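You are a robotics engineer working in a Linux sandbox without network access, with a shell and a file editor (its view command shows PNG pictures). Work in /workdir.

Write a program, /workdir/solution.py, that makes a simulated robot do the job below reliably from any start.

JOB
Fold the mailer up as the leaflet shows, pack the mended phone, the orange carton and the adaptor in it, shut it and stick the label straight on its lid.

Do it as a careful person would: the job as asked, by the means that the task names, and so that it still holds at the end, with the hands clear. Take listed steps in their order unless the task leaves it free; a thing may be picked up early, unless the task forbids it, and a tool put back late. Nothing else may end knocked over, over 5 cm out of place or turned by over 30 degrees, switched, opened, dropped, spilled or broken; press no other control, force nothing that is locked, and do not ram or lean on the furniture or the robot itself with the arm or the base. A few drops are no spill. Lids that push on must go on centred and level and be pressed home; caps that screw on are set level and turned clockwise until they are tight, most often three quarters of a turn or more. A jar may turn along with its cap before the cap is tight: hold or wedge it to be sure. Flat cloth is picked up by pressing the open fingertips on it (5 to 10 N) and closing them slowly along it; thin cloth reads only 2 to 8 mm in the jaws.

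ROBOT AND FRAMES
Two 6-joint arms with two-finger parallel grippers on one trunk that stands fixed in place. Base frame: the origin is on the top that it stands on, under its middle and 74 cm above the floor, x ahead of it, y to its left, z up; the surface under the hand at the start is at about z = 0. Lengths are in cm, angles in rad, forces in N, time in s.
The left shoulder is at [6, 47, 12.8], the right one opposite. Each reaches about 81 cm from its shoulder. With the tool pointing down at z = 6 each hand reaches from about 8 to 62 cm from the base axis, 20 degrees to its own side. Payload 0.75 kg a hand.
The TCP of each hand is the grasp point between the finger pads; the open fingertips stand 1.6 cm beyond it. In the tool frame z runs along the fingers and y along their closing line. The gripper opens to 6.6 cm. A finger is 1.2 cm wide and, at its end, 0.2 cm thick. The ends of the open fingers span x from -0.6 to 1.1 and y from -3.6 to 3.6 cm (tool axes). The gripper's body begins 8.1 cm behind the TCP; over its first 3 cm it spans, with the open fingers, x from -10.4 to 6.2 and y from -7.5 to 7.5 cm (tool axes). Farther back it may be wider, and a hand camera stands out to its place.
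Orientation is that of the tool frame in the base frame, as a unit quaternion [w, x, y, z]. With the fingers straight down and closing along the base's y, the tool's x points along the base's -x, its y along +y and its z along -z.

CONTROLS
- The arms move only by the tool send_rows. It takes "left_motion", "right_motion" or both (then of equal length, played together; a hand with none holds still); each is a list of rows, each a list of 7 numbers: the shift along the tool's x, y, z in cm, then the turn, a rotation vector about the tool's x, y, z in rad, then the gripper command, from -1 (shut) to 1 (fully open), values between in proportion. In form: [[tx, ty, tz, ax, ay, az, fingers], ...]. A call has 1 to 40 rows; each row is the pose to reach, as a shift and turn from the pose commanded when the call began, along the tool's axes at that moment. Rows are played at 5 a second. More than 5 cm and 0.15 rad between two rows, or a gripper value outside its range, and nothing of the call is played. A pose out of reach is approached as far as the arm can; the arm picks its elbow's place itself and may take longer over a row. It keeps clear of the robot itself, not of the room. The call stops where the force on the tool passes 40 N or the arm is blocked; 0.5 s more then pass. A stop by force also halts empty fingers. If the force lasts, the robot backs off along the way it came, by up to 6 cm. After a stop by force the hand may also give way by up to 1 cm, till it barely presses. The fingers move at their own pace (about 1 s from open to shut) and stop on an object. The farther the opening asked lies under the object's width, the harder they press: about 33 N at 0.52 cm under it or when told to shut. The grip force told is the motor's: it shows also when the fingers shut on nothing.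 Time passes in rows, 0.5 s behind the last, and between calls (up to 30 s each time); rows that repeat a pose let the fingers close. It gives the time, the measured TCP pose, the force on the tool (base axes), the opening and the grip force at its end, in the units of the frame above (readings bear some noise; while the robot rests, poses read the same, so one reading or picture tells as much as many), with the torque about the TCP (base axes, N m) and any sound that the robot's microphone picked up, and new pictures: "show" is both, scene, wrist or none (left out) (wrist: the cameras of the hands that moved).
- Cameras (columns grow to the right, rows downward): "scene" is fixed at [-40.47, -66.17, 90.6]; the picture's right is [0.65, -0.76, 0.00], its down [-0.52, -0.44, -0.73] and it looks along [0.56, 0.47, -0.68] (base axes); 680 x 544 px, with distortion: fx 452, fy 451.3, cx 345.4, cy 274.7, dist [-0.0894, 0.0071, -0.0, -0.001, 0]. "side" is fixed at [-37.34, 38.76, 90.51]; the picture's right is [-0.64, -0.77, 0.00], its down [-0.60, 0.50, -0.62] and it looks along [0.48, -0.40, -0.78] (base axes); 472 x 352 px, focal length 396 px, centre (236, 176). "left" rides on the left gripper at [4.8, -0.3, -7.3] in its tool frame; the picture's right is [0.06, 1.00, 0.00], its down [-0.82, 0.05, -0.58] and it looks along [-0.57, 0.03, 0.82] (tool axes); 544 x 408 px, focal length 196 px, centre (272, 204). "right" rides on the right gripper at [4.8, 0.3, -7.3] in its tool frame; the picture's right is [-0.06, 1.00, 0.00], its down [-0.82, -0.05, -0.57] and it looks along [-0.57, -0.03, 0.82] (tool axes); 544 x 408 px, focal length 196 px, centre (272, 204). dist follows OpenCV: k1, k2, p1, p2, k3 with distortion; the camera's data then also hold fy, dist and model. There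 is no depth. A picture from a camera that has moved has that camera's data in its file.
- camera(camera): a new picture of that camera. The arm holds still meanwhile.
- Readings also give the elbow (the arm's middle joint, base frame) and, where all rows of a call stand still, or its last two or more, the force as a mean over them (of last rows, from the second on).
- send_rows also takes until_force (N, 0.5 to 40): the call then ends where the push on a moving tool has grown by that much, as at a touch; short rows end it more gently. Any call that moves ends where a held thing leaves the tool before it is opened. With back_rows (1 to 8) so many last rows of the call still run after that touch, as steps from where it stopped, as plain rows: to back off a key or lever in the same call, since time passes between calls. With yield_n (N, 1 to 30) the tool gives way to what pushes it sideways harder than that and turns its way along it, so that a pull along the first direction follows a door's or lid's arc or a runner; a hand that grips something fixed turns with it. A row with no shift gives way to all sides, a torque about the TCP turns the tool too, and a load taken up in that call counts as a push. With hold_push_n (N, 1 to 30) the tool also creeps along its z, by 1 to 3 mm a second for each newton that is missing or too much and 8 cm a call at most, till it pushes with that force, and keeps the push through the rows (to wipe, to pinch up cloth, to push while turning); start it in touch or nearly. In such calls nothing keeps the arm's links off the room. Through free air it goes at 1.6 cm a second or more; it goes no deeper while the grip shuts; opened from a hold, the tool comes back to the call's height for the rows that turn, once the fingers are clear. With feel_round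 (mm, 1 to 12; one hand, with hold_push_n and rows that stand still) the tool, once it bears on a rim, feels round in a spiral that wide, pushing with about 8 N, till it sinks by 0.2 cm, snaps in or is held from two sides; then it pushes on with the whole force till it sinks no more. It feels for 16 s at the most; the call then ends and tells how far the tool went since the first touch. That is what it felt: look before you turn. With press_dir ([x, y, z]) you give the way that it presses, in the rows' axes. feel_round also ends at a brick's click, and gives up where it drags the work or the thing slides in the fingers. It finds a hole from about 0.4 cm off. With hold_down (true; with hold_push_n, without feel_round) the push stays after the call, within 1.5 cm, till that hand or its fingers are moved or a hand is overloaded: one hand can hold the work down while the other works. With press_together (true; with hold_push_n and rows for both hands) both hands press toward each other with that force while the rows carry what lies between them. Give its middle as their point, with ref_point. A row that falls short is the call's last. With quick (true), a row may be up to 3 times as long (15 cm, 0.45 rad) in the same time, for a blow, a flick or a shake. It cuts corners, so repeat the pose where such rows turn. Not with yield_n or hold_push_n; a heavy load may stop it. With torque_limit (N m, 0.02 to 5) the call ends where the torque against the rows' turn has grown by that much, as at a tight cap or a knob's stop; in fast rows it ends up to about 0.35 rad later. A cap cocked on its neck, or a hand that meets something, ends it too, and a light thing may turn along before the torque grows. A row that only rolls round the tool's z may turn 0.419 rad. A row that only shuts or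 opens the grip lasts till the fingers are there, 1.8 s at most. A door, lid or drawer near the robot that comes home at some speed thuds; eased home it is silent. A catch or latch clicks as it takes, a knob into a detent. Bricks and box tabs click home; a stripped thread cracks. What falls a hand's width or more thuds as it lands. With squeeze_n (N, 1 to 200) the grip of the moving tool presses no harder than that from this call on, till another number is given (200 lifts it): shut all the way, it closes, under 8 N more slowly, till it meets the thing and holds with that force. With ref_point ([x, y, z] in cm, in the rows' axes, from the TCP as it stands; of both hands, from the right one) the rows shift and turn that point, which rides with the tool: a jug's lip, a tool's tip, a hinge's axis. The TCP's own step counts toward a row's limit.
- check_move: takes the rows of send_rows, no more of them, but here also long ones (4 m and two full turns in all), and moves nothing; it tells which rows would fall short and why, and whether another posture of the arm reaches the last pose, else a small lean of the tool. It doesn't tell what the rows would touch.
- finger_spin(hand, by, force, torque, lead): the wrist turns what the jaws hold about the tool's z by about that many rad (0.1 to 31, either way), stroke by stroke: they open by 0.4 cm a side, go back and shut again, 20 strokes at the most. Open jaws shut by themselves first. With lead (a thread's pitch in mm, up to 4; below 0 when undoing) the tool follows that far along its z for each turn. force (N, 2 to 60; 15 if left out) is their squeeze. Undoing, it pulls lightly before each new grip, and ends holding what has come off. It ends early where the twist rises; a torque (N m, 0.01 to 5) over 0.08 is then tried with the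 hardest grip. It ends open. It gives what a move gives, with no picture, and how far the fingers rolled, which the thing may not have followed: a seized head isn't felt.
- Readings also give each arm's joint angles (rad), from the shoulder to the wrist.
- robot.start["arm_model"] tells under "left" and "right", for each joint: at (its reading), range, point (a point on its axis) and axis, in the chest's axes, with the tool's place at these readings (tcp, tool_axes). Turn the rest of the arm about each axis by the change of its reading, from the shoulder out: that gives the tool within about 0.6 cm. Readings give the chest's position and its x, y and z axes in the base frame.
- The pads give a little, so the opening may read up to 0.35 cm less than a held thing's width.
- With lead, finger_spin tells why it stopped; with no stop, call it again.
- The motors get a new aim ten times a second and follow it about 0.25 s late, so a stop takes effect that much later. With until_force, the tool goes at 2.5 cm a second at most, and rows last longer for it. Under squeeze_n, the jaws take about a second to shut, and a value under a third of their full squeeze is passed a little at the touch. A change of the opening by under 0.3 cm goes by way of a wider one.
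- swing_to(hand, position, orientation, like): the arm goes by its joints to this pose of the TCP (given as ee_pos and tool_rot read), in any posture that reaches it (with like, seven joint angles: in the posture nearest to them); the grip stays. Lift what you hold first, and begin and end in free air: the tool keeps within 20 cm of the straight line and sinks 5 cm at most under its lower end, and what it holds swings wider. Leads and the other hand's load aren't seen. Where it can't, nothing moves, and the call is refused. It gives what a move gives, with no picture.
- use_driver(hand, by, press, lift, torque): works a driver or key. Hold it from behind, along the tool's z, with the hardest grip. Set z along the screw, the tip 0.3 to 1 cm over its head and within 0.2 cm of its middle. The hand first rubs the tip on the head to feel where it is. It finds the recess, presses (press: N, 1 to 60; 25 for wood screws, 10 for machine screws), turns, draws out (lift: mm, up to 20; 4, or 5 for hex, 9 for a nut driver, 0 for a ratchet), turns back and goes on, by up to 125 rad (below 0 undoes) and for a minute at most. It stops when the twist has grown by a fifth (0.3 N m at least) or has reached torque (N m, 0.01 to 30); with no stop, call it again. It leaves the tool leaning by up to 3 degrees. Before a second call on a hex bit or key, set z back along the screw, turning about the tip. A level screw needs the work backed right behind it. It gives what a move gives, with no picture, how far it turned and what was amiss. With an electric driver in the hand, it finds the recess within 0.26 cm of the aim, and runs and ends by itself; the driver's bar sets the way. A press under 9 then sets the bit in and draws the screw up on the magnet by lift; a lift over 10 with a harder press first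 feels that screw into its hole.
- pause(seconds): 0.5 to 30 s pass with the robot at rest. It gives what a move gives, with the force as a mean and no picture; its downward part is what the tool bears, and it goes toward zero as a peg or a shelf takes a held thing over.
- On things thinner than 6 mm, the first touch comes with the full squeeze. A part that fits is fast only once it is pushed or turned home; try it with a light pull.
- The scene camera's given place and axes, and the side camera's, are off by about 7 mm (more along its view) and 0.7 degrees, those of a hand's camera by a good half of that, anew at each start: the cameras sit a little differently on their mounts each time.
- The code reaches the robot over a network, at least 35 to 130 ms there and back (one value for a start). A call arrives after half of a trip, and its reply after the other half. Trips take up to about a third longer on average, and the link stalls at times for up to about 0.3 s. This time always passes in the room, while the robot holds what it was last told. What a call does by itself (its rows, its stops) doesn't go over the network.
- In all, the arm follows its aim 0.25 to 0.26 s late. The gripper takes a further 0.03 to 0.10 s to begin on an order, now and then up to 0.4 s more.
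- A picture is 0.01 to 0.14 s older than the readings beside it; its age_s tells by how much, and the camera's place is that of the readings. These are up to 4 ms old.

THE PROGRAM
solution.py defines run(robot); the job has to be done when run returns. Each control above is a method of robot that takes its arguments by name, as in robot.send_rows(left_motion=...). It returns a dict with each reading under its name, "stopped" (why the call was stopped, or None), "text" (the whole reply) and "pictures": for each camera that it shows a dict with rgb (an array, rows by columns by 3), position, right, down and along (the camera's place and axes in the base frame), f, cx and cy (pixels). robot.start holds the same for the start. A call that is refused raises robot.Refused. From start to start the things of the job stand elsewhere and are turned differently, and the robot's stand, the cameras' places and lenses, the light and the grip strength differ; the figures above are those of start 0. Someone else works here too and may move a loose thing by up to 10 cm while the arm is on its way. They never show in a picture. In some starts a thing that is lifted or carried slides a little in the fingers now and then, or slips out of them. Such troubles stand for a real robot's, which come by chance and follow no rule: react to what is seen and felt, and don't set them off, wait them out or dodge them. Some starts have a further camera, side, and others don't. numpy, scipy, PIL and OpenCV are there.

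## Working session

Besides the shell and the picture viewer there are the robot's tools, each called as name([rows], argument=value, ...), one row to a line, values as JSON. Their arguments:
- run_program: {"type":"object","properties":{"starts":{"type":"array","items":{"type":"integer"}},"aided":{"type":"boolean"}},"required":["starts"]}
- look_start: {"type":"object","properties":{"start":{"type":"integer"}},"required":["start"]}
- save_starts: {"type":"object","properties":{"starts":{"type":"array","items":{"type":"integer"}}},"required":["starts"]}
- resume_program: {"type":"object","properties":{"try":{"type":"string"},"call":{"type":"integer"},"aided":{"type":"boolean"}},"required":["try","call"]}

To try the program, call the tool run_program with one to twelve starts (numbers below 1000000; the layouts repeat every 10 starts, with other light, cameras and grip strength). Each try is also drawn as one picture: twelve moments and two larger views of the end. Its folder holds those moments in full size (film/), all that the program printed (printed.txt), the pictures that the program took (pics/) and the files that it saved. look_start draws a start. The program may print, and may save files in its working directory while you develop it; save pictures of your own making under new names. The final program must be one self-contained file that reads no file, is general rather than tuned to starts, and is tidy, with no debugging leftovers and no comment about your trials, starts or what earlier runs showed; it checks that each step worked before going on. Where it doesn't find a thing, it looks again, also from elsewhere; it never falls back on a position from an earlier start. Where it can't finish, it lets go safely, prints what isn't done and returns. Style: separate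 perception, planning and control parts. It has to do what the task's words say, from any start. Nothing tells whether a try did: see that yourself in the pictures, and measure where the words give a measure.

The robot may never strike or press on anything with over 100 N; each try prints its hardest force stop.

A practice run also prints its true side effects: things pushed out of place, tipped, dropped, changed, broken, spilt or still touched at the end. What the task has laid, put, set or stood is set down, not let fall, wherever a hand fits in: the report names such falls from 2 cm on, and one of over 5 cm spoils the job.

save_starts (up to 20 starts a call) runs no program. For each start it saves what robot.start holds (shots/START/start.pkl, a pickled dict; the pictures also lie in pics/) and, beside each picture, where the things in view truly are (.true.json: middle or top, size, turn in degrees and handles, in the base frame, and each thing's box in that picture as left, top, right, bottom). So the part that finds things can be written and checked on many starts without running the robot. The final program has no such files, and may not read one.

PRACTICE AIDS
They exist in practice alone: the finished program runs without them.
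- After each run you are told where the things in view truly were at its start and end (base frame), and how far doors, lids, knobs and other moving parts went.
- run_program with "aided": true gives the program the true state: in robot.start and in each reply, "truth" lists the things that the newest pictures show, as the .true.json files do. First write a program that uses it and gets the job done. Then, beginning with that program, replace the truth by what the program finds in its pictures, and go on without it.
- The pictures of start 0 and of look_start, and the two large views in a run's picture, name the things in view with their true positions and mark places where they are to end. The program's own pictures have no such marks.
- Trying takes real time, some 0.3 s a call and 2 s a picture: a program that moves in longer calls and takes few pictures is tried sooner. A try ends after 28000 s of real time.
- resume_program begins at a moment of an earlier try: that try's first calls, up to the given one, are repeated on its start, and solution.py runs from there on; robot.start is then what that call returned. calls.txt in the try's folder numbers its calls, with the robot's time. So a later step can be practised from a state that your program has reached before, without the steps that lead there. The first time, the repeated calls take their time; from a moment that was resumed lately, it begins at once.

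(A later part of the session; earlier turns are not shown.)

View /workdir/pics/a.png

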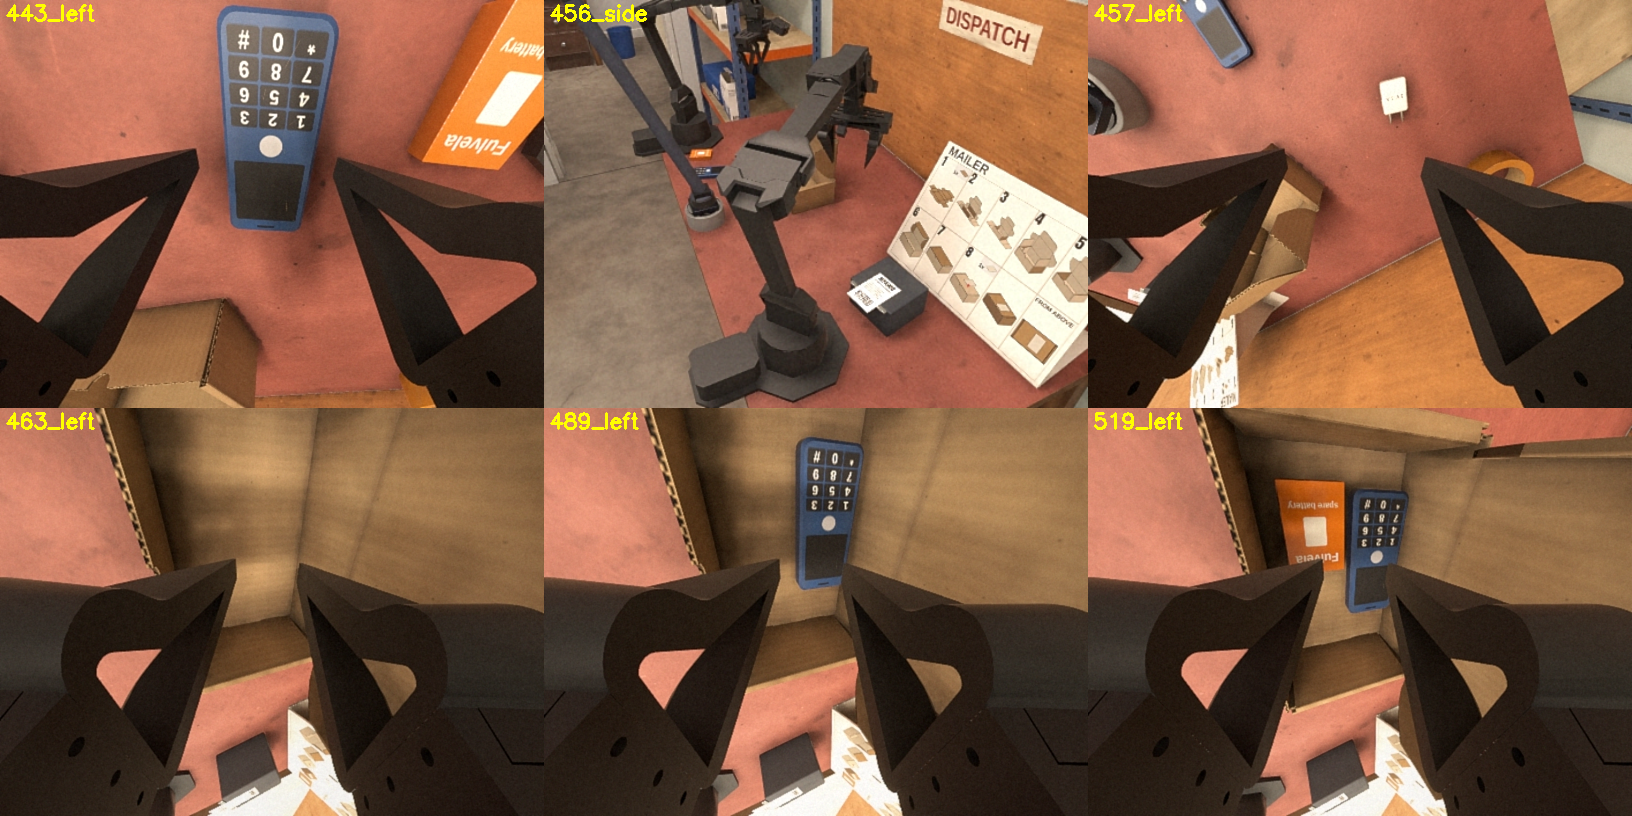

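```bash
cd /workdir && cat > /tmp/m.py <<'EOF'
import glob,cv2,numpy as np
rows=[]
A=[];B=[]
for s in range(600,610):
    fs=sorted(glob.glob(f'/workdir/runs/141_start{s}/pics/*_left.png'))
    best=[]
    for f in fs[len(fs)*2//3:]:
        im=cv2.imread(f); h=cv2.cvtColor(im,cv2.COLOR_BGR2HSV)
        blue=((h[...,0]>98)&(h[...,0]<118)&(h[...,1]>90)&(h[...,2]>40))[:200,150:400].sum()
        if blue>400: best.append(f)
    f=best[-1]; im=cv2.imread(f)[0:260,110:430].copy(); cv2.putText(im,f'{s} {f[-12:-9]}',(5,20),0,.6,(0,255,255),2); A.append(im)
    f=sorted(glob.glob(f'/workdir/runs/141_start{s}/pics/*_left.png'))[-1]
    im=cv2.resize(cv2.imread(f),(320,240)); cv2.putText(im,f'{s} end',(5,20),0,.6,(0,255,255),2); B.append(im)
cv2.imwrite('/workdir/pics/a.png',np.vstack([np.hstack(A[:5]),np.hstack(A[5:]),np.hstack(B[:5]),np.hstack(B[5:])]))
EOF
python3 /tmp/m.py
```

```text
(no output)
```

View /workdir/pics/a.png

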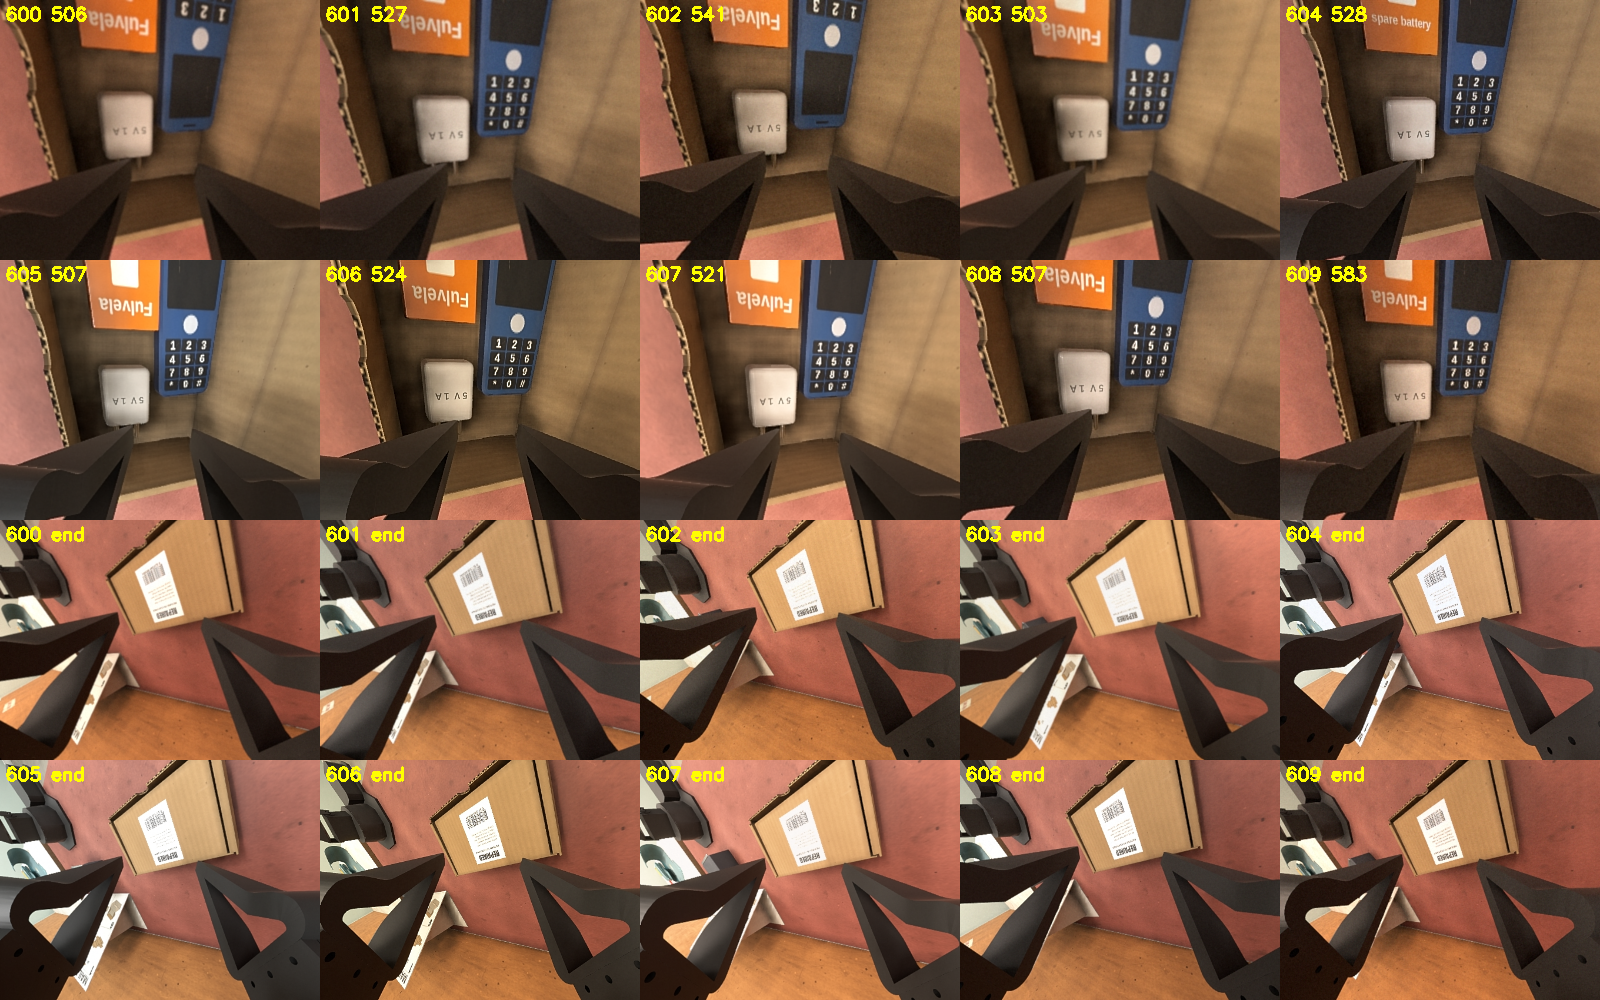

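```bash
cd /workdir && cmp solution.py final_v5.py && echo same; grep -n -i "debug\|open(\|imwrite\|pickle\|truth\|\.load(\|start [0-9]\|trial\|TODO" solution.py; echo ---; grep -n "print(" solution.py; echo ---; sed -n 1,30p solution.py; echo ---; grep -n "^# ====\|^# ----" solution.py; tail -30 solution.py; for s in 601 608; do cat runs/141_start$s/printed.txt; done
```

```text
same
---
1935:                    print(f"While standing back: {trouble}.")
1996:                print(f"{title}: not yet as it should be.")
1998:                print(f"{title}: {trouble}.")
2020:            print(f"While setting down: {trouble}.")
2572:            print(f"Given up, as {trouble}. Not done: {'; '.join(title for title, *_ in steps[number:])}.")
2575:        print("The mailer is folded, packed, shut and labelled.")
---
"""Fold a roll-end mailer, pack three things in it, shut it and label it.

The file has six parts: geometry, models, perception, planning, control and the job.
Lengths are in cm, forces in N, panel angles in degrees, joint angles in rad.
"""
import re
from contextlib import suppress
from functools import cached_property, partial
from itertools import product

import cv2
import numpy as np
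from scipy.ndimage import map_coordinates
from scipy.optimize import least_squares
from scipy.spatial.distance import cdist
from scipy.spatial.transform import Rotation


class Failed(Exception):
    """A step could not be done."""


class OutOfReach(Failed):
    """A hand cannot get to where it is wanted."""


# =============================================================================
# Geometry
# =============================================================================

---
27:# =============================================================================
29:# =============================================================================
123:# =============================================================================
125:# =============================================================================
351:# =============================================================================
353:# =============================================================================
466:# ---- the hand camera's mount, from the fingers that it sees ----
504:# ---- the flat blank ----
639:# ---- the mailer, in any state of folding ----
873:# ---- the things to pack, and the label ----
1033:# =============================================================================
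1035:# =============================================================================
1186:# ---- the hands' paths, in the mailer's frame ----
1453:# ---- where the mailer is worked on ----
1606:# =============================================================================
1608:# =============================================================================
1811:# =============================================================================
1813:# =============================================================================
        for u, v in ((0, 0), (-3.3, 2), (-3.3, -2), (0.5, -2), (3.8, -2), (3.8, 2), (0.5, 2)):
            self.dab(u, v)
        self.draw_back(self.left, 8, 2)
        self.stay(self.left, gap=FULL_OPENING)
        self.observe()

    def label_sits(self):
        label = locate_stuck_label(list(self.views.values()), self.mailer.pose @ Pose((LID_MIDDLE, 0, LID_TOP)))
        return bool(label) and abs(label.yaw) < 8 and abs(label.p[0]) < 1.6 and abs(label.p[1]) < 3

    def dab(self, u, v):
        hand, moves = self.left, self.left.moves
        hand.push = np.zeros(3)
        self.go(hand, raised((self.mailer.pose.inv() @ hand.goal, 0), 1.2), moves.dabbing(u, v, 1.5))
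        self.go(hand, moves.dabbing(u, v, 0.25), speed=3)
        self.stay(hand, push=-8 * EZ)


def run(robot):
    job = Job(robot)
    steps = job.steps()
    for number, step in enumerate(steps):
        try:
            job.attempt(*step)
        except TROUBLES as trouble:
            print(f"Given up, as {trouble}. Not done: {'; '.join(title for title, *_ in steps[number:])}.")
            break
    else:
        print("The mailer is folded, packed, shut and labelled.")
    job.finish()
take the label: not yet as it should be.
The mailer is folded, packed, shut and labelled.
take the label: not yet as it should be.
The mailer is folded, packed, shut and labelled.
```

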